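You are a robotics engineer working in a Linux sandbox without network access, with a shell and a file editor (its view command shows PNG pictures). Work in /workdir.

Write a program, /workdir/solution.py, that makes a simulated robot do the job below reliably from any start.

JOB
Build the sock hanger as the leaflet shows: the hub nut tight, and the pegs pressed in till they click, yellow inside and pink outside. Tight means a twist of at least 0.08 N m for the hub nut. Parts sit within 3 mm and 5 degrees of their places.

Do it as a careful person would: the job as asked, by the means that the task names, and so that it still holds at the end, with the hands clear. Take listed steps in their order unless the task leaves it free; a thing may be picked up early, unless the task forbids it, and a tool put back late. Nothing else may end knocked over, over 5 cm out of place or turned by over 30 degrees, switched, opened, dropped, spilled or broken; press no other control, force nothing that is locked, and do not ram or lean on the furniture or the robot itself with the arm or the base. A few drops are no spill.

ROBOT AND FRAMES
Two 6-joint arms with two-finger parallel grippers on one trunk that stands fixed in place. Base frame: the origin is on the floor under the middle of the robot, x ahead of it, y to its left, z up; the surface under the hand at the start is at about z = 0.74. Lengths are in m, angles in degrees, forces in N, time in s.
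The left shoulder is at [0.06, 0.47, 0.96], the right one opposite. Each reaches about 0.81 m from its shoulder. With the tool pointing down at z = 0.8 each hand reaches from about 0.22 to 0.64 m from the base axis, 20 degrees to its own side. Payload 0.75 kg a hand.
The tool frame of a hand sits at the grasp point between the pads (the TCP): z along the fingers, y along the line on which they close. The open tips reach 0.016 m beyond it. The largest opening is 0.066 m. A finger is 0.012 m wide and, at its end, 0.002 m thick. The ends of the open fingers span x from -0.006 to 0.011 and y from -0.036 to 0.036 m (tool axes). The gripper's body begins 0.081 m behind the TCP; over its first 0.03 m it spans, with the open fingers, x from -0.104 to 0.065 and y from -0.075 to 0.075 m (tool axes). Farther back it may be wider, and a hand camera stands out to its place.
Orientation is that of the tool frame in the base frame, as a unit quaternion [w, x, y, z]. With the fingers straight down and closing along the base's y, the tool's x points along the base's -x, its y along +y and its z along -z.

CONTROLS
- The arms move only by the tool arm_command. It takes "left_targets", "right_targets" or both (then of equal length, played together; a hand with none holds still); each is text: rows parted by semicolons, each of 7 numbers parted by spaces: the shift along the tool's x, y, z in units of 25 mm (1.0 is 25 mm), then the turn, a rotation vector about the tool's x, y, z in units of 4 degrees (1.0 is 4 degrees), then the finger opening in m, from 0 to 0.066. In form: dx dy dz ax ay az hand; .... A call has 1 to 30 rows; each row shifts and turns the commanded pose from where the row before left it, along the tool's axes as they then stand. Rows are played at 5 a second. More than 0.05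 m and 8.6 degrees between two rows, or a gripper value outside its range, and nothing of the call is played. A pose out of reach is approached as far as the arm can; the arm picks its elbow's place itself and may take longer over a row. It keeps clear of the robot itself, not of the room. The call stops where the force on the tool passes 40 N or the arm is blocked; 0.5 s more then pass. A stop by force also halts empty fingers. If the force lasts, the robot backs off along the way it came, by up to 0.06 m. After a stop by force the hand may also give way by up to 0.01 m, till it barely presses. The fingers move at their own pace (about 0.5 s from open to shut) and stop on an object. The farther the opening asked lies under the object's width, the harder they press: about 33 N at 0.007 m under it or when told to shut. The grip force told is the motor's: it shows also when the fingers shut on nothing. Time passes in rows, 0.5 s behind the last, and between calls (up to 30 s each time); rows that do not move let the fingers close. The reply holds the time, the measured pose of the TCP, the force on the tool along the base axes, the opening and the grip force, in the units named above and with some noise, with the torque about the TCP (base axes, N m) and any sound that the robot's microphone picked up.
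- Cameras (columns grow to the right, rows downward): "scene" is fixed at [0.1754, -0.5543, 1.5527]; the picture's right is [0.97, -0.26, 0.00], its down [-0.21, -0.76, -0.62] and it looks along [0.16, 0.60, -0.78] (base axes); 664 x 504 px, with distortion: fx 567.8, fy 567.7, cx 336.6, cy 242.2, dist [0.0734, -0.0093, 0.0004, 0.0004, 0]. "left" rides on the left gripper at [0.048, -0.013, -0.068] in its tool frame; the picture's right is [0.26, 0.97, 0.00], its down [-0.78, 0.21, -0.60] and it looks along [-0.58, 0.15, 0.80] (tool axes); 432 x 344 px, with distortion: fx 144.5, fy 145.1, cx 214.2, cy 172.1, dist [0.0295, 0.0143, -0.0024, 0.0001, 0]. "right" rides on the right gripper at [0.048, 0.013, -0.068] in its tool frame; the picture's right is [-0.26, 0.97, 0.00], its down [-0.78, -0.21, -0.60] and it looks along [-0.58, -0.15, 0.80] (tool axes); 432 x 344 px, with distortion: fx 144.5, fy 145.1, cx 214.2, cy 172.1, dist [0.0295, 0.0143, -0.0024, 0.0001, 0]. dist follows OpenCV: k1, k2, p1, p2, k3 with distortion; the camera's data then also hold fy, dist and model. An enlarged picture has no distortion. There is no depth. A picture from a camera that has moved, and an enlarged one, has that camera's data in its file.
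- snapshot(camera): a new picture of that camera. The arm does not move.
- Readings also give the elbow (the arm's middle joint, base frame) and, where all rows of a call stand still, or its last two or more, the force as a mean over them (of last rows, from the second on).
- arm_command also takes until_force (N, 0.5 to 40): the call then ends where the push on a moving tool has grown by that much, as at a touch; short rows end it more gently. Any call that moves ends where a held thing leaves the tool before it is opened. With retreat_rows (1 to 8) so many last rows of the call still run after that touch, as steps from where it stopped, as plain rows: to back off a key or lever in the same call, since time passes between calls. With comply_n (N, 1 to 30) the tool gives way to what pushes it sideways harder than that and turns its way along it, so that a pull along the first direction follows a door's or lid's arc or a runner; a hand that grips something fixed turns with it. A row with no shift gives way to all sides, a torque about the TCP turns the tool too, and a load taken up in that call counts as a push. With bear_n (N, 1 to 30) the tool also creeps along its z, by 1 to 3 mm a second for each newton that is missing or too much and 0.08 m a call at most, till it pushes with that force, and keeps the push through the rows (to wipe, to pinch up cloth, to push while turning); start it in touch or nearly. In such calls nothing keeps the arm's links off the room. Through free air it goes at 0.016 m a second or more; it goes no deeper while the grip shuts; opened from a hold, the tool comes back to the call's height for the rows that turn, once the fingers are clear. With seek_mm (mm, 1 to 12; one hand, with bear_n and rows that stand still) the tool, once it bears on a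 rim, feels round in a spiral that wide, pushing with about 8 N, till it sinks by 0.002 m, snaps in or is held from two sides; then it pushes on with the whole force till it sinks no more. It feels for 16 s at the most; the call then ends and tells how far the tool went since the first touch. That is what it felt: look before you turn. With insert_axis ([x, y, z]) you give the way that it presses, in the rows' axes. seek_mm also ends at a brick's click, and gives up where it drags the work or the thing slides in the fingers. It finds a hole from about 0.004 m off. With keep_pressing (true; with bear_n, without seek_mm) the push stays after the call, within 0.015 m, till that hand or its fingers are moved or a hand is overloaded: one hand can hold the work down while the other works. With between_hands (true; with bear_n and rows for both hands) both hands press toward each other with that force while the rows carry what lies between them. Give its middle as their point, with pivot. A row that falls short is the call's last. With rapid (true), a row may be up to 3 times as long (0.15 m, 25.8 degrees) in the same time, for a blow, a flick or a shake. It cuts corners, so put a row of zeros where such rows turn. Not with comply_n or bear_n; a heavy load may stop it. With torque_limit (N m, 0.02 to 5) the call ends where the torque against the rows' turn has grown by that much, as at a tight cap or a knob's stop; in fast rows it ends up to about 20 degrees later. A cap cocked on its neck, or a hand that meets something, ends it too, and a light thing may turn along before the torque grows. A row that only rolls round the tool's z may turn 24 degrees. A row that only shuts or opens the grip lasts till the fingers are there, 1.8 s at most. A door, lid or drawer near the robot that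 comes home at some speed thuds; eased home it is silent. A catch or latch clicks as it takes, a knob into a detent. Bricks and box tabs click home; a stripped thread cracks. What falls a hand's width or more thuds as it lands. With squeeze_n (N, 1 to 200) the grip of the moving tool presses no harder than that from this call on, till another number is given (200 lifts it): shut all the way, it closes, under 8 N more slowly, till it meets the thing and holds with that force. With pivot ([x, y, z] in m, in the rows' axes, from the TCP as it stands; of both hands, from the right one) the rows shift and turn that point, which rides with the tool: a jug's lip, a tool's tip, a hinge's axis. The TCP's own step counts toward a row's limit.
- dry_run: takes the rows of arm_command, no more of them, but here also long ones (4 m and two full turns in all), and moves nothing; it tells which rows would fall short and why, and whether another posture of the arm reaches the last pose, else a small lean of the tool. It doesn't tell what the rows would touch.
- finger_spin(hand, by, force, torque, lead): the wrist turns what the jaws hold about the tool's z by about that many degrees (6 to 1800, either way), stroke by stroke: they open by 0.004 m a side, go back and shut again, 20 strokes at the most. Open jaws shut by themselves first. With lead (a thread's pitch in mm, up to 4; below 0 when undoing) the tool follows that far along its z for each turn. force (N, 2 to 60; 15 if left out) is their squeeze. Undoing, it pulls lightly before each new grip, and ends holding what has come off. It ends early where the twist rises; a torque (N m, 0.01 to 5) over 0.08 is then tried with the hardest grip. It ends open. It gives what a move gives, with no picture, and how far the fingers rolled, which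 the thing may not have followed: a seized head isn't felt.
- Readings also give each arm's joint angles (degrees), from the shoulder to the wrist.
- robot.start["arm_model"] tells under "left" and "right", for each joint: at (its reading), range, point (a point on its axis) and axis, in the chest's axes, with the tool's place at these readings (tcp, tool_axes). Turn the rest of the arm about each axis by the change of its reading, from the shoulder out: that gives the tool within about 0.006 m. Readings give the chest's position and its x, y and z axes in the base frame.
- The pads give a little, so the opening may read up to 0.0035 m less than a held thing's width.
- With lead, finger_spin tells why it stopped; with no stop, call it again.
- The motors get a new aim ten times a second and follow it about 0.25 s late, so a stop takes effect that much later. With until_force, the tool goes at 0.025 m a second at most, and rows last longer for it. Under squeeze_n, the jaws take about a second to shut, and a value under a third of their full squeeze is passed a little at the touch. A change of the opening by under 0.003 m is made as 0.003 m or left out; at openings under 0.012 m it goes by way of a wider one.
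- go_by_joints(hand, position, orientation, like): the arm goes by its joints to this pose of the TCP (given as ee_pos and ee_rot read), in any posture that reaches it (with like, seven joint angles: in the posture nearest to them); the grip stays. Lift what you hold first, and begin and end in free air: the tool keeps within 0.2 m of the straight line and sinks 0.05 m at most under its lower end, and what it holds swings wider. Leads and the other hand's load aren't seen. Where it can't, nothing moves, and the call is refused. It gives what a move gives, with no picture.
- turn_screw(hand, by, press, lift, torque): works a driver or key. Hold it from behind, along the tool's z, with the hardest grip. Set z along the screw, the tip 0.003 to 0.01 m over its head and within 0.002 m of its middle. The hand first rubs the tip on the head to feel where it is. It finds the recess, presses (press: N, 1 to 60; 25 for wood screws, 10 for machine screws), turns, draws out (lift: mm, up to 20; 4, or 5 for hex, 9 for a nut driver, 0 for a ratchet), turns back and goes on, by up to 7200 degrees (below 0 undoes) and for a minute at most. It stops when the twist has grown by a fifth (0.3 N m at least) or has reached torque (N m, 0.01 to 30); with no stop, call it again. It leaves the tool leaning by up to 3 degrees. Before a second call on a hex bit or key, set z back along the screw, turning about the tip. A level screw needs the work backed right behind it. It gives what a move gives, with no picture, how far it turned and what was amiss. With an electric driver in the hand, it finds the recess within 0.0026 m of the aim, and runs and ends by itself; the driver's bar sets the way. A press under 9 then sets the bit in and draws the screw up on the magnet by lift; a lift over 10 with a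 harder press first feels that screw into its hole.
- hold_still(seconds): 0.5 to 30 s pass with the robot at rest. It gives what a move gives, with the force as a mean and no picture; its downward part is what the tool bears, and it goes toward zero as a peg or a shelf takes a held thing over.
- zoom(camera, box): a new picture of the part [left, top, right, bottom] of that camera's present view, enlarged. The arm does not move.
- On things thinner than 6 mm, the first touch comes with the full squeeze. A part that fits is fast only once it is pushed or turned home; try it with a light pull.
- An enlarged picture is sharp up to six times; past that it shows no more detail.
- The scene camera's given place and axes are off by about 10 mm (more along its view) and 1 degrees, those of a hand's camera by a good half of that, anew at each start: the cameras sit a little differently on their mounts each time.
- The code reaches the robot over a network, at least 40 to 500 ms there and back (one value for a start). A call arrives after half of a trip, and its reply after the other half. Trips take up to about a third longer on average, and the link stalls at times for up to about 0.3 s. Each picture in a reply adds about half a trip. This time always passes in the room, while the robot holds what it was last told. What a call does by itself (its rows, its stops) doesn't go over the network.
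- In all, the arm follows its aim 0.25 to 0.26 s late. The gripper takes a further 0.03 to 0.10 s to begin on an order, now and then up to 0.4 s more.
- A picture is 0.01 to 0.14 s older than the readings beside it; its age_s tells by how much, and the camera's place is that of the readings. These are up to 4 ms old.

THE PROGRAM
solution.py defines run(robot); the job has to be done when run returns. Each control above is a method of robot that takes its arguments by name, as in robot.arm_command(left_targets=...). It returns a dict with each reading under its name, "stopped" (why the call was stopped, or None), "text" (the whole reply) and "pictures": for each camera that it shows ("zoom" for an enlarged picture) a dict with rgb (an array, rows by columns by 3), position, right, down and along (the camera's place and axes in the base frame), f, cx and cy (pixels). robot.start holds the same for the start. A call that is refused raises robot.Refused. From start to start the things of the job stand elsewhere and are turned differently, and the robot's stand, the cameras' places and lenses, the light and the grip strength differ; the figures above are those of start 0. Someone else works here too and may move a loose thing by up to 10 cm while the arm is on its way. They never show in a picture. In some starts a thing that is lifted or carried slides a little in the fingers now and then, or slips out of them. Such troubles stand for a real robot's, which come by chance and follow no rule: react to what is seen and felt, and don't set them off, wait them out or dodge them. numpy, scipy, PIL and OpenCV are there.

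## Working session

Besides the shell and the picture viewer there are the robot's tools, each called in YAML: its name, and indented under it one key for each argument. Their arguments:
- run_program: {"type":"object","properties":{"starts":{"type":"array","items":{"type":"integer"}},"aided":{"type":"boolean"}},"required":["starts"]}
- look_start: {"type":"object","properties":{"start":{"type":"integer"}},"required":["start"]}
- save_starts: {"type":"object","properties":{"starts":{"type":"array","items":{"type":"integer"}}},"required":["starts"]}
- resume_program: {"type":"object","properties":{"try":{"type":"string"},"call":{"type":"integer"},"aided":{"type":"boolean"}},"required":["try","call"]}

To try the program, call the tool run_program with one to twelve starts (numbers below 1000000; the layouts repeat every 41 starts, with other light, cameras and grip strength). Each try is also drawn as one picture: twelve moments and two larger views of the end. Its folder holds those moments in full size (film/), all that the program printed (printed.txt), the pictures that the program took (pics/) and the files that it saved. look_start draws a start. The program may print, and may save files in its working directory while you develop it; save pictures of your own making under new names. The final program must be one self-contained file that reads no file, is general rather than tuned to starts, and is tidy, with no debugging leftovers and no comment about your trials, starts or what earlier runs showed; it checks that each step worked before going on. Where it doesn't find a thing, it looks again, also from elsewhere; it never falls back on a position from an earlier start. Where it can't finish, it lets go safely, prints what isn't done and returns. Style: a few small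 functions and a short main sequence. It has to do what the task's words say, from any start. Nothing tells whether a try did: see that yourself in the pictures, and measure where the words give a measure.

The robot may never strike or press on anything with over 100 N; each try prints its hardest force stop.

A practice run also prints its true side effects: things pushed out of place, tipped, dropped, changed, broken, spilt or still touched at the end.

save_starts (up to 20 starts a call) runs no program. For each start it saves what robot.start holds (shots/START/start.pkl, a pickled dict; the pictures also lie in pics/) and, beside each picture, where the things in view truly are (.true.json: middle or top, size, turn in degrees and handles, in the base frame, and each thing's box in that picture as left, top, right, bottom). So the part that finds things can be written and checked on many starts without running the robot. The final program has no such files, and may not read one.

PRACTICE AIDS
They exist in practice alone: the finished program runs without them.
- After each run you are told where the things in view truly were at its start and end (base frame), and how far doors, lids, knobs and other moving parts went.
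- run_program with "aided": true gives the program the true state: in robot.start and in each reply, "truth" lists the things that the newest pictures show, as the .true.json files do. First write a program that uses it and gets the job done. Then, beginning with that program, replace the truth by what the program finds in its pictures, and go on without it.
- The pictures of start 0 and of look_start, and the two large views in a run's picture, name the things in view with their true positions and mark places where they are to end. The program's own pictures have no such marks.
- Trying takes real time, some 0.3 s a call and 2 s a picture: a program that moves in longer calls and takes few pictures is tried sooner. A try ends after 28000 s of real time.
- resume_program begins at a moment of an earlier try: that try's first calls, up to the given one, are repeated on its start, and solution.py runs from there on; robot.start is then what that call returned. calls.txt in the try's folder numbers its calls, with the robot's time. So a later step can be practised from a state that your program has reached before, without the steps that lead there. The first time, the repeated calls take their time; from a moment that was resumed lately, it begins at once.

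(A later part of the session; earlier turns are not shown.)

```bash
cd /workdir; cat src/e_table.py src/f_handling.py
```

```text
# ---------------------------------------------------------------- the table

CELL = 5
GRID = np.stack(np.meshgrid(np.arange(150, 850, CELL), np.arange(-600, 700, CELL), [TABLE + 8], indexing='ij'), -1)[:, :, 0]


def disc(diameter):
    return cv2.getStructuringElement(cv2.MORPH_ELLIPSE, (diameter // CELL | 1,) * 2)


class Table:
    """The two hands and what they know of the table: its free top, the patches of colour on it, and the things."""

    def __init__(self, robot):
        self.hands = self.left, self.right = Hand(robot, 'left'), Hand(robot, 'right')
        self.hanger, self.board = Hanger(), Board()
        self.nut = Thing('nut', [Part(NUT)], 'white', 5000, turns(360))
        self.patches, self.top, self.room = [], {}, None

    def park(self, hand):
        rest = pose(290, 450 * hand.sign, 1000, 180)
        if norm((hand.at() - rest)[:3, 3]) > 50:
            hand.travel(rest, 150)

    def use(self, hand):
        for other in self.hands:
            if other is not hand:
                self.park(other)
        return hand

    def survey(self, hands, shift=0):
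        """Charts the table from three places a hand. What is not wood and wider than any part is no free table top."""
        self.patches = []
        for hand in hands:
            self.top[hand] = np.zeros(GRID.shape[:2], bool)
            self.use(hand).gap = 0 if hand.held else 66
            for x, y, lean in ((310, 230, 0), (360, 200, 17), (400, 170, 30)):
                hand.travel(pose(x, (y + shift) * hand.sign, 1030, 180 - 15 * hand.sign, (0, -lean, 0)))
                self.top[hand] |= self.chart(hand.look())

    def chart(self, picture):
        wood = np.pad(picture.sample(~np.any(list(picture.masks.values()), 0), GRID) > .5, 15).astype(np.uint8)
        top = cv2.morphologyEx(cv2.morphologyEx(wood, cv2.MORPH_OPEN, disc(15)), cv2.MORPH_CLOSE, disc(125))[15:-15, 15:-15] > 0
        for colour, height in (('white', 0), ('teal', 0), ('peg', 45)):
            coloured = picture.sample(picture.masks[colour], GRID + (0, 0, height)) > .5
            count, labels = cv2.connectedComponents((top & coloured).astype(np.uint8))
            self.patches += [(colour, GRID[labels == k]) for k in range(1, count) if (labels == k).sum() > 30]
        return top

    def cells(self, colour):
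        return [cells for c, cells in self.patches if c == colour]

    def measure_room(self):
        """How far each cell is from the leaflet, the robot's stand and the sides of the area that the parts lie in."""
        parts = np.vstack([self.loose_arms(), self.plate(), self.hanger.corners(), self.nut.corners()])
        low, high = parts.min(0) - 55, parts.max(0) + 55
        top = np.any(list(self.top.values()), 0) & (GRID[..., :2] > low[:2]).all(2) & (GRID[..., 1] < high[1])
        top |= gap_to(GRID, parts) < 15
        self.room = gap_to(GRID, GRID[~top])

    def pegs(self):
        return np.reshape([thing.where(peg)[:3, 3] for thing in (self.board, self.hanger) for peg in thing.pegs()], (-1, 3))

    def plate(self):
        return carried(self.board.pose, [(x, y, 0) for x in range(-72, 73, 12) for y in range(-91, 92, 13)])

    def loose_arms(self):
        """The teal cells that do not belong to the hanger."""
        patches = [cells[gap_to(cells, self.hanger.spokes()) > 26] for cells in self.cells('teal')]
        return np.vstack([cells for cells in patches if len(cells) > 30] + [np.zeros((0, 3))])

    def clutter(self, thing):
        """Points of all that is in the way of this thing, but for the loose arms."""
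        loose = [self.hanger] + [self.nut] * (self.hanger.handle.shape is not NUT)
        return np.vstack([self.plate()] + [other.corners() for other in loose if other is not thing])

    def best_place(self, thing, radius, cost):
        """The place with room for the thing at which the cost, given for each cell, is least."""
        room = np.minimum(self.room, gap_to(GRID, self.clutter(thing)))
        total = cost + 3 * (radius - room).clip(0) + .1 * (radius + 30 - room).clip(0)
        return GRID[np.unravel_index(total.argmin(), total.shape)][:2], total

    def candidates(self, thing):
        """The places of the patches that may be the thing, the most likely first."""
        patches = self.cells(thing.colour)
        if thing is self.board and patches:
            patches = [np.vstack(patches)] + patches
        if thing is self.nut:
            patches = [cells for cells in patches if gap_to(cells, self.hanger.corners()).mean() > 22]
        patches.sort(key=lambda cells: abs(np.log(len(cells) * CELL ** 2 / thing.area)))
        return [pose(*np.median(cells, 0)[:2], TABLE) for cells in patches]

    def inspect(self, thing, place, hand=None):
        """Goes to look for the thing round this place."""
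        if hand is None or hand.distance(place[:3, 3]) > 760:
            hand = min(self.hands, key=lambda hand: hand.distance(place[:3, 3]))
        before, thing.pose = thing.pose, place
        self.use(hand).gap = 0 if hand.held else 66
        for _ in range(3):
            place = thing.pose
            hand.travel(hand.viewpoint(place, 150 + 8 * min(len(thing.parts) - 1, 8)))
            found = thing.search(hand)
            if norm((thing.pose - place)[:2, 3]) < 45:
                break
        thing.pose, thing.seen_by = (thing.pose, hand) if found else (before, None)
        return found

    def find(self, thing, hand=None):
        """Unless the thing's place is sure, looks where it was last, then wherever a fresh survey suggests."""
        if thing.seen_by and hand in (thing.seen_by, None):
            return
        if thing.pose is not None and self.inspect(thing, thing.pose, hand):
            return
        for shift in (0, -70, 70):
            if thing.pose is not None or shift:
                self.survey(self.hands, shift)
            tried = np.zeros((0, 3))
            for place in self.candidates(thing):
                if len(tried) < 4 and gap_to(place[:3, 3], tried) > 50:
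                    tried = np.vstack([tried, place[:3, 3]])
                    if self.inspect(thing, place, hand):
                        return
        raise Trouble(f'the {thing.name} is not to be seen')


# ---------------------------------------------------------------- handling

class Hold:
    """How a kind of part is taken: the width that the fingers read, the height that clears it, and the grips."""

    def __init__(self, width, hover, grips):
        self.width, self.hover, self.grips = width, hover, grips


AROUND = range(0, 360, 20)
HOLDS = {ARM: Hold(10.9, 22, [pose(38, 0, 3.5, 180), pose(38, 0, 3.5), pose(75, 0, 3.5, 180), pose(75, 0, 3.5)]),
         HUB: Hold(10.2, 20, [pose(0, 0, 19.5, yaw) for yaw in AROUND]),
         NUT: Hold(29.7, 20, [pose(yaw=yaw) @ pose(3.6, 0, 9) for yaw in AROUND]),
         **{peg: Hold(10.9, 60, [pose(0, 0, 10, 180) @ pose(lean=(0, pitch, 0)) for pitch in (0, 7, -7, 14, -14, 20, -20)])
            for peg in PEGS.values()}}
LEANS = (0, 8, 16, 24, 32, 40, 46, -10, -20, -30)


def effort(hand, T, pegs):
    """0 for an easy pose of the hand, more for an awkward one, and infinite if it is out of reach or collides."""
    stretch, body = hand.stretch(T), carried(T, BODY)
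    if stretch > 590 or body[:, 2].min() < TABLE + 15 or (gap_to(body[body[:, 2] < TABLE + 84], pegs) < 30).any():
        return np.inf
    roll, cramped = abs(hand.roll(T)), max(0, STAND - carried(T, [0, 0, 70])[0], 240 - hand.distance(T[:3, 3]))
    return max(0, stretch - 552) ** 2 / 25 + 3 * max(0, roll - 165) + roll / 100 + 2 * cramped + norm(lean_of(T)) / 2


def plan(table, hands, start, grips, goals, leans=(0,)):
    """The easiest way to move a part from its start to one of the goals, each given with its cost.

    Returns the cost, the hand, its pose in the part's frame and the number of the goal, or None.
    """
    options, pegs = [], table.pegs()
    for hand, grip, lean in itertools.product(hands, grips, leans):
        T = hand.leaned(start @ grip, lean)
        T = raised(T, 14 * abs(T[2, 1]))
        cost, grip = effort(hand, T, pegs) + 60 * abs(T[2, 1]), inv(start) @ T
        if cost < np.inf and abs(T[2, 1]) < .4:
            costs = np.array([cost + extra + effort(hand, goal @ grip, pegs) for extra, goal in goals])
            options.append((costs.min(), hand, grip, costs))
    for cost, hand, grip, costs in sorted(options, key=lambda option: option[0])[:20]:
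        if cost < np.inf and table.use(hand).can_reach(start @ grip):
            for k in costs.argsort()[:3]:
                if costs[k] < np.inf and hand.can_reach(goals[k][1] @ grip):
                    return costs[k], hand, grip, k
    return None


def hover(hand, thing, part, goal, height):
    """Comes down on the goal, which is tied to the thing, and looks twice on the way."""
    hand.travel(raised(goal(), height + 35))
    if thing.refit(hand, hand.look(thing.corners(45, part)), 20):
        hand.land(raised(goal(), height))
        if thing.refit(hand, hand.look(thing.corners(30, part)), 6):
            return hand.land(goal(), rise=height)
    raise Trouble(f'the {thing.name} is not where it was')


def approach(hand, thing, part, grip):
    """Brings the open fingers down round the part and shuts them."""
    hold = HOLDS[part.shape]
    hand.gap = hold.width + 19
    hover(hand, thing, part, lambda: level(thing.where(part)) @ grip, hold.hover)
    hand.grip(0)
    if abs(hand.width() - hold.width) > 3.5:
        hand.let_go(hold.hover + 20)
        raise Trouble(f'the fingers missed the {thing.name}')


def take(hand, thing, part, grip):
    approach(hand, thing, part, grip)
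    hand.held = Part(part.shape, inv(grip), GRIPPED)
    hand.origin, thing.seen_by = level(thing.where(part)), None
    hand.held.place = inv(hand.at()) @ hand.origin
    hand.lift(HOLDS[part.shape].hover + 25)
    check_held(hand)


def check_held(hand):
    if abs(hand.width() - HOLDS[hand.held.shape].width) > 3.5:
        hand.held = None
        raise Trouble('a part slipped out of the fingers')


def put(hand, goal):
    """Sets the held part down on the table."""
    goal = goal @ inv(hand.held.home)
    hand.travel(raised(goal, 25))
    check_held(hand)
    for depth in (0, 4, 8, 12):
        hand.move(raised(goal, -depth), step=4)
        if hand.at()[2, 3] > goal[2, 3] - depth + 3:
            break
    hand.let_go(40)


def bring(table, thing, part, radius, place, yaws):
    """Moves the thing to the place. If neither hand can, it goes between the hands, from where the other can."""
    arms = table.loose_arms()
    arms = arms[gap_to(arms, carried(thing.where(part), part.shape.points)) > 25]
    between = np.maximum(*(hand.toil(GRID) for hand in table.hands)) + 3 * (radius - gap_to(GRID, arms)).clip(0)
    for place, yaws in ((place, yaws), (table.best_place(thing, radius, between)[0], range(0, 360, 45))):
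        goals = [pose(*place, thing.pose[2, 3], yaw) for yaw in yaws]
        outline, others = carried(inv(thing.pose), thing.corners()), np.vstack([arms, table.clutter(thing)])
        goals = [(4 * max(0, 25 - gap_to(carried(goal, outline), others).min()), goal @ part.place) for goal in goals]
        choice = plan(table, table.hands, thing.where(part), HOLDS[part.shape].grips, goals, LEANS)
        if choice:
            _, hand, grip, k = choice
            take(table.use(hand), thing, part, grip)
            thing.pose = goals[k][1] @ inv(part.place)
            return put(hand, goals[k][1])
    raise Trouble(f'the {thing.name} is out of reach')


def compare(hand, hanger, part):
    """The held part's offset from its seat, from one picture of both."""
    check_held(hand)
    toward = pose(*(hanger.pose @ part.rest())[:3, 3], yaw_of(hand.at()))
    picture = hand.look(carried(toward, box(-45, 75, 55, 0, 20)))
    hand.find_held(picture)
    if not hanger.refit(hand, picture):
        raise Trouble('the hanger is not where it was')
    return six(inv(hanger.pose @ part.rest()) @ hand.at() @ hand.held.place)[:3]


def insert(hand, hanger, part, contact):
    """Lowers the held part till it has entered its seat, which it first meets at the height of contact."""
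    def goal(height):
        return raised(level(hanger.pose @ part.rest()), contact + height) @ inv(hand.held.place)

    for nudge in [(0, 0, 0)] * 2 + list(ring(1, 0, n=4)):
        hand.travel(goal(45))
        check_held(hand)
        if not hanger.refit(hand, hand.look(hanger.corners(30)), 25, give=FREE):
            raise Trouble('the hanger is not where it was')
        compare(hand, hanger, part)
        hand.land(goal(12))
        compare(hand, hanger, part)
        hand.land(pose(*nudge) @ goal(-4), rise=22)
        offset = compare(hand, hanger, part)
        if offset[2] > contact - 2.5 and norm(offset[:2]) < 2:
            hand.press(hand.load() + 4)
            offset = compare(hand, hanger, part)
        if offset[2] < contact - 2 and norm(offset[:2]) < 2.5:
            return offset[2]
        hand.lift(14)
    raise Trouble('a part does not go into its seat')


def leave(table, hand, part):
    """Lets go of the held part, and counts it to the hanger unless the pictures show its seat empty."""
    hanger = table.hanger
    hand.let_go(HOLDS[part.shape].hover + 20)
    hanger.parts.append(part)
    if hanger.refit(hand, hand.look(hanger.corners(50, part)), 8) and part.match > .4:
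        return
    if not table.inspect(hanger, hanger.pose, hand) or part.match < .3:
        hanger.parts.remove(part)
        raise Trouble('a part did not stay in its seat')
```

```bash
cd /workdir; cat src/g_job.py; cat dev/log.py; cat build.sh; cat dev/res.py; cat dev/o.py
```

```text
# ---------------------------------------------------------------- the job

def persist(step, table, *arguments, tries=6):
    """Repeats a step that ran into trouble, after putting back what is held and doubting all places."""
    for left in reversed(range(tries)):
        try:
            return step(table, *arguments)
        except Trouble as trouble:
            if not left:
                raise
            print(f'{trouble}; trying again')
        for thing in (table.hanger, table.board, table.nut):
            thing.seen_by = None
        for hand in table.hands:
            if hand.held:
                hand.lift(50)
                if hand.held.shape.colour not in PEGS:
                    put(hand, hand.origin)


def look_round(table):
    """Finds the cameras' places, the hands' tilt, the parts and the free room."""
    for hand in table.hands:
        for y in (200, 330, 80):
            table.use(hand).travel(pose(340, y * hand.sign, 960, 180))
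            if hand.find_fingers():
                break
        else:
            raise Trouble(f'the {hand.side} camera does not show its fingers')
    table.survey(table.hands[::-1])
    table.find(table.hanger, table.left)
    table.find(table.board, table.right)
    table.survey(table.hands[::-1])
    table.find(table.nut)
    table.measure_room()


def cell_of(T):
    return tuple(((T[:2, 3] - GRID[0, 0, :2]) / CELL).round().astype(int).clip(0, np.array(GRID.shape[:2]) - 1))


def place_hub(table):
    """Brings the hub to where the left hand reaches all its pins and the arms have room."""
    hand, hanger = table.left, table.hanger
    for moves in range(4):
        table.find(hanger, hand if hand.distance(hanger.pose[:3, 3]) < 600 else None)
        table.survey([hand])
        near = gap_to(GRID, table.loose_arms())
        cost = 2 * hand.toil(GRID, 65) + .1 * (160 - near).clip(0) + 3 * (65 - near).clip(0)
        place, costs = table.best_place(hanger, 160, cost)
        rolls = [abs(hand.roll(hanger.pose @ seat @ HOLDS[ARM].grips[0])) for seat in hanger.free_seats()]
        if costs[cell_of(hanger.pose)] < costs.min() + (90 if hanger.arms or moves else 50) and max(rolls) < 168:
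            return
        bring(table, hanger, hanger.handle, 90, place, hand.bearing(pose(*place)) + np.arange(0, 360, 60))
    raise Trouble('the hub does not get to a place with room')


def fetch(table, thing, radius, grips, goals):
    """Takes the thing with the left hand from straight above, after bringing it nearer if need be.

    Returns the number of the goal that this grip suits best.
    """
    hand, part = table.left, thing.parts[0]
    for _ in range(4):
        choice = plan(table, [hand], thing.where(part), grips, goals)
        if choice and hand.stretch(thing.where(part) @ choice[2]) < 575:
            table.find(thing, hand)
            take(hand, thing, part, choice[2])
            return choice[3]
        arms = np.vstack([table.loose_arms(), table.hanger.corners()])
        cost = 2 * hand.toil(GRID, radius / 2) + 3 * (radius - gap_to(GRID, arms)).clip(0)
        place = table.best_place(thing, radius, cost + .05 * norm(GRID[..., :2] - thing.pose[:2, 3], axis=2))[0]
        bring(table, thing, part, radius, place, hand.bearing(pose(*place)) + np.arange(-135, 136, 45))
        table.find(thing, hand)
    raise Trouble(f'the {thing.name} does not get within reach')


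def find_arm(table):
    """A loose arm: first those that lie in the hanger's way, then those that are easiest to reach."""
    arm = Arm(table.hanger)
    for shift in (0, -70, 70):
        if shift:
            table.survey(table.hands[::-1], shift)
        cells = table.loose_arms()
        for _ in range(4):
            if len(cells):
                away = norm(cells[:, :2] - table.hanger.pose[:2, 3], axis=1).clip(0, 170)
                around = norm(cells - cells[(away + .05 * table.left.distance(cells)).argmin()], axis=1) < 70
                if table.inspect(arm, pose(*cells[around].mean(0)[:2], TABLE), table.left):
                    return arm
                cells = cells[~around]
    raise Trouble('no loose arm is to be seen')


def seat_arm(table):
    hand, hanger = table.left, table.hanger
    place_hub(table)
    arm, others, seats = find_arm(table), table.loose_arms(), hanger.free_seats()
    others = others[gap_to(others, carried(arm.where(arm.parts[0]), SPINE)) > 30]
    goals = [(5 * max(0, 40 - gap_to(carried(hanger.pose @ seat, SPINE), others).min()), hanger.pose @ seat) for seat in seats]
    part = Part(ARM, seats[fetch(table, arm, 70, HOLDS[ARM].grips[:1], goals)], SWINGS)
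    height = insert(hand, hanger, part, 10.2)
    hand.move(raised(hand.at(), -1.5 - height), step=2.5)
    if compare(hand, hanger, part)[2] > 2.5:
        raise Trouble('the arm does not go down on its pin')
    leave(table, hand, part)


def screw(hand, angle, force, **options):
    """Turns the held nut clockwise while pressing on it. False if the turn was stopped."""
    n = int(np.ceil(angle / 22.5))
    return hand.play([np.zeros(6)] * 4 + [np.r_[np.zeros(5), angle / n]] * n, bear_n=force, **options)


def start_nut(table):
    """Sets the nut on the post, where its thread catches."""
    hand, hanger = table.left, table.hanger
    table.find(hanger, hand)
    table.find(table.nut)
    table.patches = []
    fetch(table, table.nut, 60, HOLDS[NUT].grips, [(0, hanger.pose @ pose(0, 0, NUT_HOME, yaw)) for yaw in AROUND])
    yaw = hand.bearing(hanger.pose) + 180 - yaw_of(hanger.pose @ inv(hand.held.home))
    part = Part(NUT, pose(0, 0, NUT_HOME, yaw), SCREWED)
    part.place = raised(part.home, insert(hand, hanger, part, 13.7))
    screw(hand, 150, 8)
    leave(table, hand, part)


def tighten_nut(table):
    """Screws the nut down until the hanger, pressed hard on the table, turns along with it."""
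    hand, hanger = table.left, table.hanger
    nut = hanger.handle
    for _ in range(16):
        table.find(hanger, hand)
        yaw = hand.bearing(hanger.pose) + 180 + 150 - yaw_of(hanger.where(nut))
        approach(hand, hanger, nut, pose(yaw=yaw) @ HOLDS[NUT].grips[0])
        before, height = yaw_of(hanger.pose), nut.place[2, 3] - NUT_HOME
        turned = screw(hand, 300, 14, torque_limit=.12)
        twist, roll = hand.read('ft_torque')[2], hand.roll(hand.at())
        hand.let_go(30)
        hanger.seen_by = None
        table.find(hanger, hand)
        print('  stroke', turned, round(roll), round(height, 1), round(nut.place[2, 3] - NUT_HOME, 1), twist, round(wrap(yaw_of(hanger.pose) - before)))
        if height < 1.2 and (not turned or abs(wrap(yaw_of(hanger.pose) - before)) > 25):
            nut.give, nut.place = None, nut.home
            return
    raise Trouble('the nut does not get tight')


def choose_site(table):
    """The hand that is to set the pegs, and the place where it has the hanger's holes within reach."""
    options, turning = [], 3 * np.minimum(*(hand.toil(GRID) for hand in table.hands))
    for hand in table.hands:
        cost = turning + .3 * hand.toil(GRID, 90) + 2 * (hand.distance(GRID) - 610).clip(0)
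        place, costs = table.best_place(table.hanger, 165, cost)
        options.append((costs.min() + 2 * max(0, hand.distance(table.pegs()).max() - 560), hand, place))
    return min(options, key=lambda option: option[0])[1:]


def turn_hanger(table, hand, place, colour):
    """Sets the hanger down at the place, turned so that its empty holes of this colour are easy to reach."""
    hanger, grip = table.hanger, HOLDS[PEGS[colour]].grips[0]
    yaws = hand.bearing(pose(*place)) + np.arange(0, 360, 60)
    scores = np.array([sum(min(40, effort(hand, pose(*place, TABLE, yaw) @ arm.home @ HOLES[colour] @ grip, np.zeros((0, 3))))
                           for arm in hanger.free_arms(colour)) for yaw in yaws])
    bring(table, hanger, hanger.handle, 150, place, yaws[scores < scores.min() + 5])


def fetch_peg(table, hand, place, colour):
    """Takes the nearest peg of this colour, with a grip that suits one of the empty holes."""
    hanger, board = table.hanger, table.board
    for turns in range(4):
        table.find(hanger, hand if hand.distance(hanger.pose[:3, 3]) < 620 else None)
        table.find(board, hand)
        pegs = [peg for peg in board.pegs([colour]) if not peg.match < .35]
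        if not pegs:
            raise Trouble(f'no {colour} peg is left in the board')
        peg = min(pegs, key=lambda peg: hand.distance(board.where(peg)[:3, 3]))
        goals = [(0, hanger.where(arm) @ HOLES[colour]) for arm in hanger.free_arms(colour)]
        flips = [pose(), pose(yaw=180)]
        choices = [plan(table, [hand], level(board.where(peg)) @ flip, HOLDS[peg.shape].grips, goals) for flip in flips]
        costs = [choice[0] if choice else np.inf for choice in choices]
        if min(costs) < 25 + 40 * turns:
            k = np.argmin(costs)
            peg.home, peg.place = peg.home @ flips[k], peg.place @ flips[k]
            take(hand, board, peg, choices[k][2])
            board.parts.remove(peg)
            board.seen_by = hand
            return
        turn_hanger(table, hand, place, colour)
    raise Trouble(f'no {colour} peg and hole are within reach')


def set_peg(table, hand, place, colour):
    hanger = table.hanger
    if not hand.held:
        fetch_peg(table, hand, place, colour)
    table.find(hanger, hand)
    parts = [Part(PEGS[colour], HOLES[colour], STANDS, arm) for arm in hanger.free_arms(colour)]
    choice = plan(table, [hand], hand.at() @ hand.held.home, [inv(hand.held.home)], [(0, hanger.where(part)) for part in parts])
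    if not choice:
        raise Trouble(f'no hole for the {colour} peg is within reach')
    part = parts[choice[3]]
    hand.clicked = False
    insert(hand, hanger, part, 11.6)
    hand.press(36)
    print('  peg', colour, hand.clicked, hand.load())
    if not hand.clicked:
        raise Trouble('a peg did not click')
    leave(table, hand, part)


def align_arms(table):
    """Pushes each arm that has swung aside back to the middle of its slot, by closing a finger on one of its pegs."""
    hanger = table.hanger
    for _ in range(18):
        hanger.seen_by = None
        table.find(hanger)
        swings = hanger.swings()
        arm, swing = hanger.arms[abs(swings).argmax()], swings[abs(swings).argmax()]
        if abs(swing) < .9:
            return
        place = arm.home @ pose(yaw=swing - np.clip(swing, -9, 9))
        grips = [pose(x, -2 * np.sign(swing), 62, yaw) for x in (110, 55) for yaw in (180, 0)]
        choice = plan(table, table.hands, hanger.pose @ place, grips, [(0, hanger.pose @ place)], LEANS[:4])
        if not choice:
            raise Trouble('an arm that has swung aside is out of reach')
        _, hand, grip, _ = choice
        table.find(hanger, hand)
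        hand.gap = 66
        hover(table.use(hand), hanger, arm, lambda: hanger.pose @ place @ grip, 30)
        hand.grip(16)
        hand.grip(66)
        hand.lift(40)
    raise Trouble('the arms do not stay in line')


def withdraw(table):
    for hand in table.hands:
        if hand.held:
            hand.lift(50)
            put(hand, hand.origin)
        table.park(hand)


def run(robot):
    table = Table(robot)
    try:
        persist(look_round, table, tries=2)
        for _ in SEATS:
            persist(seat_arm, table)
        persist(start_nut, table)
        persist(tighten_nut, table)
        hand, place = choose_site(table)
        for colour in HOLES:
            for _ in SEATS:
                persist(set_peg, table, hand, place, colour)
        persist(align_arms, table)
    except Trouble as trouble:
        print(f'Not finished: {trouble}.')
    withdraw(table)


def _wrap(name, after=None):
    f = globals()[name]
    def g(*a, **k):
        r = f(*a, **k)
        if after: print(' ', name, 'f%d t%.0f' % (len(FILM), Hand.reply['clock']), *after(r, *a))
        return r
    globals()[name] = g
_wrap('compare', lambda r, h, H, *a: (r, 'q%.2f %.2f' % (h.held.match, H.match), 'F%.0f' % h.load(), six(inv(h.held.home) @ h.held.place)[[0, 2, 4]]))
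_wrap('take', lambda r, h, th, p, g: (h.side, th.name, th.where(p)[:3, 3], 'q%.2f gap %.1f' % (th.match, h.width()), 'lean %.0f' % norm(lean_of(g)), six(inv(h.held.home) @ h.held.place)[:3]))
_wrap('put', lambda r, h, g: (g[:3, 3], round(yaw_of(g))))
_wrap('leave', lambda r, t, h, p: ('q%.2f part %.2f' % (t.hanger.match, p.match), six(inv(p.rest()) @ p.place)))
_wrap('choose_site', lambda r, t: (r[0].side, r[1]))
def _save(name):
    f = globals()[name]
    def g(table, *a):
        hs = [dict((k, v) for k, v in h.__dict__.items() if k != 'robot') for h in table.hands]
        STATES.append((name, NCALL[0], pack(table), a and (a[0].side, *a[1:]))); print('==', name, 'call', NCALL[0], 't%.0f' % Hand.reply['clock'])
        return f(table, *a)
    globals()[name] = g
STATES, NCALL = [], [0]
def _shapes(): return dict(hub=HUB, arm=ARM, nut=NUT, plate=PLATE, **PEGS)
def pack(table):
    name = {id(v): k for k, v in _shapes().items()}
    def parts(t): return [(name[id(p.shape)], p.home.copy(), p.give, t.parts.index(p.parent) if p.parent else None, p.place.copy()) for p in t.parts]
    return dict(hands=[dict(camera=h.camera, tilt=h.tilt, wood=h.wood, gap=h.gap) for h in table.hands], room=table.room, patches=list(table.patches),
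                things=[(t.pose, parts(t)) for t in (table.hanger, table.board, table.nut)])
def unpack(robot, d):
    table = Table(robot); table.room, table.patches = d['room'], d['patches']
    for h, v in zip(table.hands, d['hands']): h.__dict__.update(v)
    for t, (T, parts) in zip((table.hanger, table.board, table.nut), d['things']):
        t.pose, t.parts = T, []
        for n, home, give, parent, place in parts:
            if n == 'arm': home = min(SEATS, key=lambda s: norm(s - home))
            t.parts.append(Part(_shapes()[n], home, give, None if parent is None else t.parts[parent])); t.parts[-1].place = place
    return table
for _n in ('seat_arm', 'start_nut', 'tighten_nut', 'set_peg', 'align_arms'): _save(_n)
_ins = Table.inspect
def _i(self, thing, place, hand=None):
    r = _ins(self, thing, place, hand)
    print(' inspect', thing.name, 'f%d t%.0f' % (len(FILM), Hand.reply['clock']), place[:2, 3], r, 'q%.2f' % thing.match, *((thing.seen_by.side, thing.pose[:3, 3], round(yaw_of(thing.pose))) if r else ()), thing.swings() if thing.name == 'hub' and thing.arms else '')
    return r
Table.inspect = _i
_mr = Table.measure_room
def _m(self):
    _mr(self); im = np.dstack([self.room.clip(0, 200).astype(np.uint8)] * 3)
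    for c, v in (('white', (255, 0, 0)), ('teal', (0, 255, 255)), ('peg', (255, 255, 0))):
        for cells in self.cells(c): i = ((cells[:, :2] - GRID[0, 0, :2]) / CELL).astype(int); im[i[:, 0], i[:, 1]] = v
    FILM.append(cv2.imencode('.jpg', cv2.resize(im[::-1, ::-1], (432, 344), interpolation=0))[1]); print('tilts', [np.degrees(Rotation.from_matrix(h.tilt).as_rotvec()) for h in self.hands])
Table.measure_room = _m
#!/bin/sh
# usage: build.sh [experiment]   (no argument: the final program)
if [ -z "$1" ]; then cat src/[a-y]_*.py > solution.py; else cat src/[a-y]_*.py $1 src/z_debug.py > solution.py; fi
#!/usr/bin/env python
"""res.py RUN CALL [experiment file]: builds a solution that goes on from the state saved at that call"""
import sys, glob, pickle, base64, zlib, os
run=sorted(glob.glob(f'/workdir/runs/{sys.argv[1]}*'))[-1]
S=pickle.load(open(run+'/states.pkl','rb')); name,call,d,a=[s for s in S if s[1]==int(sys.argv[2])][0]
code=f'''
import pickle, base64, zlib
SAVED = pickle.loads(zlib.decompress(base64.b64decode({base64.b64encode(zlib.compress(pickle.dumps((name,d,a))))!r})))
NCALL[0] = {call}
'''
code+=open(sys.argv[3]).read() if len(sys.argv)>3 else '''
def run(robot):
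    name, d, a = SAVED; table = unpack(robot, d); hanger = table.hanger
    try:
        while hanger.free_seats(): persist(seat_arm, table)
        if hanger.handle.shape is not NUT: persist(start_nut, table)
        if name in ('seat_arm', 'start_nut', 'tighten_nut'): persist(tighten_nut, table)
        hand, place = (getattr(table, a[0]), a[1]) if a else choose_site(table)
        for colour in HOLES:
            while hanger.free_arms(colour): persist(set_peg, table, hand, place, colour)
        persist(align_arms, table)
    except Trouble as trouble: print(f'Not finished: {trouble}.')
    withdraw(table)
'''
open('/workdir/dev/tmp.py','w').write(open('/workdir/dev/log.py').read()+code); os.system('cd /workdir && ./build.sh dev/tmp.py'); print(os.path.basename(run), name, call)
import glob,json,pickle,time,sys
for f in sorted(glob.glob('/workdir/src/[a-y]_*.py')): exec(open(f).read())
from PIL import Image
np.set_printoptions(precision=1, suppress=True, linewidth=220)
def loadpic(f):
    d=json.load(open(f.replace('.png','.json')));d['rgb']=np.array(Image.open(f).convert('RGB'))
    eye=frame(np.c_[d['right'],d['down'],d['along']],1000*np.array(d['position']));return d,eye
def pics(run):
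    P=pickle.load(open(sorted(glob.glob(f'/workdir/runs/{run}*'))[-1]+'/pics.pkl','rb'))
    for d in P: d['rgb']=cv2.imdecode(d['rgb'],1)
    return P
class Fake:
    def __init__(s,d): s.d=d;s.held=None;s.wood=d['wood']
    def at(s): return s.d['at']
    def width(s): return s.d['gap']
    def straighten(s,T): print('  lean',lean_of(T));return level(T)
    blockers=Hand.blockers
def picture(d):
    p=Picture(d,d['eye'],d['wood']);p.rgb=d['rgb'];return p
run=None
exec(open('/workdir/src/z_debug.py').read().split('_pinit')[0])
def show(n=4):
    o=[cv2.imdecode(a,1) for a in FILM];n=min(n,len(o));o+=[o[0]*0]*(-len(o)%n);cv2.imwrite('/workdir/dev/a.png',np.vstack([np.hstack(o[i:i+n]) for i in range(0,len(o),n)])[:,:,::-1])
_fit=fit
def fit(picture, parts, guesses, blockers=(), *a, **kw):
    T, q = _fit(picture, parts, guesses, blockers, *a, **kw)
    draw(picture, [(p.shape, T @ p.place, (255, 0, 0)) for p in parts] + [(m, P, (0, 0, 255)) for m, P in blockers], 'q%.2f' % q)
    return T, q
```

```bash
cd /workdir; cat src/z_debug.py; cat dev/ed.py; cat dev/q1.py; cat dev/q3.py; cat dev/t.py; ls runs | tail -20; ls dev; du -sh runs; df -h /workdir | tail -1
```

```text
# ================================================================ development only
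import pickle, time
np.set_printoptions(precision=1, suppress=True, linewidth=220)
FILM = []
def draw(picture, items, tag=''):
    im = picture.rgb.copy(); view = inv(picture.eye); items = [(m, view @ T, c) for m, T, c in items]
    for k, (m, T, c) in enumerate(items):
        X = carried(T, m.points[m.visible(T, [(a, b) for j, (a, b, _) in enumerate(items) if j != k])])
        for u in picture.pixels(X[X[:, 2] > 10]): cv2.circle(im, tuple(int(round(a * 16)) for a in u.clip(-2e3, 2e3)), 10, c, -1, cv2.LINE_AA, 4)
    im = cv2.resize(im, (432, 344)); cv2.putText(im, '%d %s' % (len(FILM), tag), (3, 14), 0, .5, (0, 0, 255), 1); FILM.append(cv2.imencode('.jpg', im, [1, 92])[1])
def savefilm():
    for k in range(0, len(FILM), 20):
        o = [cv2.imdecode(a, 1) for a in FILM[k:k + 20]]; o += [o[0] * 0] * (-len(o) % 4); cv2.imwrite('f%02d.jpg' % (k // 20), np.vstack([np.hstack(o[i:i + 4]) for i in range(0, len(o), 4)])[:, :, ::-1])
_pinit = Picture.__init__
def _p(self, data, eye, wood): _pinit(self, data, eye, wood); self.rgb = data['rgb']; self.data = data
Picture.__init__ = _p
_fit = fit
def fit(picture, parts, guesses, blockers=(), *a, **kw):
    T, q = _fit(picture, parts, guesses, blockers, *a, **kw)
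    draw(picture, [(p.shape, T @ p.place, (255, 0, 0)) for p in parts] + [(m, P, (0, 0, 255)) for m, P in blockers], 'q%.2f t%.0f' % (q, Hand.reply['clock']))
    return T, q
PICS = []
_look = Hand.look
def _lk(self, points=None):
    p = _look(self, points); d = p.data
    PICS.append(dict(d, rgb=cv2.imencode('.jpg', d['rgb'], [1, 95])[1], eye=p.eye, at=self.at(), gap=self.width(), side=self.side, wood=self.wood, frame=len(FILM), truth=truth(), clock=Hand.reply['clock']))
    T = frame(Rotation.from_quat(np.roll(self.read('ee_rot'), -1)).as_matrix(), 1000 * self.read('ee_pos'))
    e = carried(inv(T), 1000 * np.array(d['position'])) - [48, -13 * self.sign, -68]
    e = e - self.__dict__.setdefault("e0", e)
    if norm(e) > 2.5: print('   MOVING', len(FILM), e)
    return p
Hand.look = _lk
_play = Hand.play
def _pl(self, rows, **kw):
    ok = _play(self, rows, **kw)
    extra = [l for l in Hand.reply['text'].split('\n') if not l.startswith(('left_', 'right_', 'clock', 'chest', 'left joints', 'right joints', 'truth', 'stops so'))]
    if extra: print('   >>', Hand.reply['clock'], extra)
    return ok
Hand.play = _pl
def state(h, tag=''):
    print(tag, 't', Hand.reply['clock'], 'at', h.at()[:3, 3], 'yaw %.1f' % yaw_of(h.at()), lean_of(h.at())[:2], 'F', h.read('contact_force'), 'M', h.read('ft_torque') * 100, 'gap %.1f' % h.width())
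def truth(name=''):
    return [(t['name'], np.array(t['centre']) * 1000, t['yaw'], t['tilt']) for t in Hand.reply.get('truth') or [] if name in t['name']]
_run = run
class Counted:
    def __init__(s, robot): s.__dict__['r'] = robot
    def __setattr__(s, k, v): setattr(s.r, k, v)
    def __getattr__(s, k):
        v = getattr(s.r, k)
        if k in ('start', 'Refused'): return v
        def g(**kw): NCALL[0] += 1; return v(**kw)
        return g
def run(robot):
    import sys, io
    t = time.process_time(); robot = Counted(robot); out, sys.stdout = sys.stdout, open('log.txt', 'w')
    if 'left' not in robot.start.get('pictures', {}) or 'right' not in robot.start.get('pictures', {}):
        a, b = robot.snapshot(camera='left'), robot.snapshot(camera='right'); robot.start = {**robot.start, **b, 'pictures': {**a['pictures'], **b['pictures']}}
    try: _run(robot)
    finally:
        savefilm(); pickle.dump(PICS, open('pics.pkl', 'wb')); pickle.dump(STATES, open('states.pkl', 'wb'))
        if truth('hanger'): pickle.dump(Hand.reply['truth'], open('truth.pkl', 'wb'))
        print('cpu %.0f' % (time.process_time() - t), 'frames', len(FILM), 'pictures', len(PICS)); sys.stdout.close(); sys.stdout = out
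        print(''.join([l for l in open('log.txt') if not l.startswith((' ', '==', 'tilts'))][-12:]))
def sub(f, a, b, n=1):
    f='/workdir/src/'+f; s=open(f).read(); assert a in s, (f,a); open(f,'w').write(s.replace(a,b,n))
def swap(f, start, end, new):
    """replace from 'start' up to (not including) 'end'"""
    f='/workdir/src/'+f; s=open(f).read(); a=s.index(start); b=s.index(end,a+1) if end else len(s); open(f,'w').write(s[:a]+new+s[b:])
exec(open('dev/o.py').read())
import glob
def state(run, call):
    S=pickle.load(open(glob.glob(f'runs/{run}')[0]+'/states.pkl','rb'))
    name,call,d,a=[s for s in S if s[1]==call][0]
    sh=dict(hub=HUB,arm=ARM,nut=NUT,plate=PLATE,**PEGS)
    T,parts=d['things'][0]; H=Hanger(); H.pose,H.parts=T,[]
    for n,home,give,parent,place in parts:
        if n=='arm': home=min(SEATS,key=lambda s:norm(s-home))
        H.parts.append(Part(sh[n],home,give,None if parent is None else H.parts[parent])); H.parts[-1].place=place
    return H
if __name__=='__main__':
  for run,call in (('034_start13',1557),('034_start13',1578),('034_start13',1711),('034_start13',1733)):
    P=pics(run); S=pickle.load(open(f'runs/{run}/states.pkl','rb'))
    log=open(f'runs/{run}/log.txt').read().split(f'call {call} ')[1].split('\n')[1]; f=int(log.split(' f')[1].split()[0])
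    d=[d for d in P if d['frame']==f-1][0]; p=picture(d); H=state(run,call)
    xyz=[float(v) for v in log.split('[')[2].split(']')[0].split()]; yaw=float(log.split(']')[2].split()[0])
    for q in H.pegs(): q.give=[60,60,0.5,60,60,2]
    T=pose(*xyz,yaw)
    for it in range(3): T,q=_fit(p,H.parts,[T],Fake(d).blockers(),0,FREE)
    print(run,f,'%.2f'%q,[six(inv(x.rest())@x.place)[2].round(1) for x in H.pegs()],[round(x.match,2) for x in H.parts])
__name__='x'; exec(open('dev/q1.py').read())
fit0=fit; fit=_fit
def sequences(run):
    """pink insertions of a run: state call, frames"""
    P=pics(run); out=[]; call=None; hub=None
    L=open(f'runs/{run}/log.txt').read().split('== set_peg call ')[1:]
    for block in L:
        call=int(block.split()[0]); H=state(run,call)
        if len(H.pegs())<6 or 'compare' not in block: continue
        fs=[int(l.split(' f')[1].split()[0]) for l in block.split('\n') if l.startswith('  compare')]
        hub=[l for l in block.split('compare')[0].split('\n') if l.startswith(' inspect hub') and 'True' in l]
        if hub:
            l=hub[-1]; H.pose=pose(*[float(v) for v in l.split('[')[2].split(']')[0].split()],float(l.split(']')[2].split()[0]))
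            for a,s in zip(H.arms,l.split('[')[3].split(']')[0].split()): a.place=a.home@pose(yaw=float(s))
        for p in H.pegs(): p.home=raised(p.home,1.8); p.place=p.rest()
        i0=max(i for i,d in enumerate(P) if d['frame']<fs[0])-1
        i1=max(i for i,d in enumerate(P) if d['frame']<fs[min(3,len(fs)-1)])
        out.append((call,H,P[i0:i1+1]))
    return out
import copy
def replay(call,H,seq,local,give,draw_=False):
    global fit
    out=[]; C=np.eye(4); saved=[(p,p.place) for p in H.parts]; T=H.pose
    held=Part(PEGS['pink'],inv(HOLDS[PEGS['pink']].grips[0]),GRIPPED); parts=H.parts; last=None
    for i,d in enumerate(seq):
        K=pose(*d['at'][:3,3],lean=lean_of(C))@pose(*-d['at'][:3,3]) if i and 0 else np.eye(4)
        p=picture(d); h=Fake(d); h.held=held
        if i: Hand.find_held(h,p)
        f=fit0 if draw_ else _fit
        tip=d['at']@held.place
        if i==0:
            T,q=f(p,parts,[T],h.blockers(),25,FREE)
            arm=min(H.arms,key=lambda a:norm((T@a.place@HOLES['pink']-tip)[:2,3]))
            if local:
                T=T@arm.place; arm2=Part(ARM); peg=[x for x in H.pegs() if x.parent is arm][0]
                parts=[arm2,Part(peg.shape,peg.home,STANDS)]; parts[1].place=inv(arm.place)@peg.place; arm=arm2
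            T=level(T)
        else: T,q=f(p,parts,[level(T)],h.blockers(),0,give)
        hole=T@arm.place@HOLES['pink']
        out.append(f"q{q:.2f} {six(inv(hole)@tip)[:3]}"+(f" d{hole[:3,3]-last}" if i>1 else '')); last=hole[:3,3]
    for p,a in saved: p.place=a
    print(call,' | '.join(out[1:]))
if sys.argv[1:]==['go']:
  S=sequences('034_start13')+sequences('034_start34')[:4]+sequences('034_start1')[:3]
  for local,give,BONUS,RIMW,REACHES in ((0,FLAT,4,2,(14,10,8,6,5,3,2,2)),(1,FLAT,4,2,(14,10,8,6,5,3,2,2)),(1,FREE,4,2,(14,10,8,6,5,3,2,2)),(1,FREE,4,2,(24,18,14,10,8,6,5,3,2,2))):
    print(local,give,BONUS,RIMW,REACHES)
    for k,s in enumerate(S): replay(*s,local,give,len(REACHES)>8 and k in (0,3,4,5))
  show()
import cv2,numpy as np,sys,glob,os
run=sorted(glob.glob('runs/*'+sys.argv[1]))[-1] if not os.path.isdir(sys.argv[1]) else sys.argv[1]
def t(k): a=cv2.imread(f'{run}/f{k//20:02d}.jpg');k%=20;return a[344*(k//4):344*(k//4+1),432*(k%4):432*(k%4+1)]
ks=[]
for a in sys.argv[2:]: ks+=list(range(int(a.split('-')[0]),int(a.split('-')[-1])+1))
o=[t(k) for k in ks];n=min(4,len(o));o+=[o[0]*0]*(-len(o)%n)
cv2.imwrite('dev/a.png',np.vstack([np.hstack(o[i:i+n]) for i in range(0,len(o),n)]))
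021_start16
022_start26
023_start16
024_start16
025_start16
026_start16
027_start16
028_start16
029_start1
029_start16
030_start16
031_start16
032_start16
033_start16
034_start0
034_start1
034_start13
034_start26
034_start30
034_start34
Varm.pkl
Vhub.pkl
Vpeg.pkl
a.png
arm1.pkl
arm2.pkl
arm3.pkl
b.png
c1.py
col.py
e1.py
e10.py
e11.py
e12.py
e2.py
e3.py
e4.py
e5.py
e6.py
e7.py
e8.py
e9.py
ed.py
fd.py
hub1.pkl
hub2.pkl
hub3.pkl
j1.py
k1.py
k2.py
k20.pkl
k20.png
k21.pkl
k21.png
k3.py
k4.pkl
k4.png
k4.py
lay.py
lay2.py
lib0.py
log.py
m0.png
m1.png
m12.png
m18.png
m6.png
maps.py
mont.py
n1.py
n2.py
o.py
p1.py
p2.py
p3.py
p4.py
pl.py
q1.py
q2.py
q3.py
q4.py
r100.png
r181.png
r237.png
res.py
rob.py
sk.py
src_033
t.py
tmp.py
trk.py
v.py
view.py
vis.py
x1.py
x2.py
x3.py
1.3G	runs
/dev/vda        252G  2.9G   79G   4% /
```

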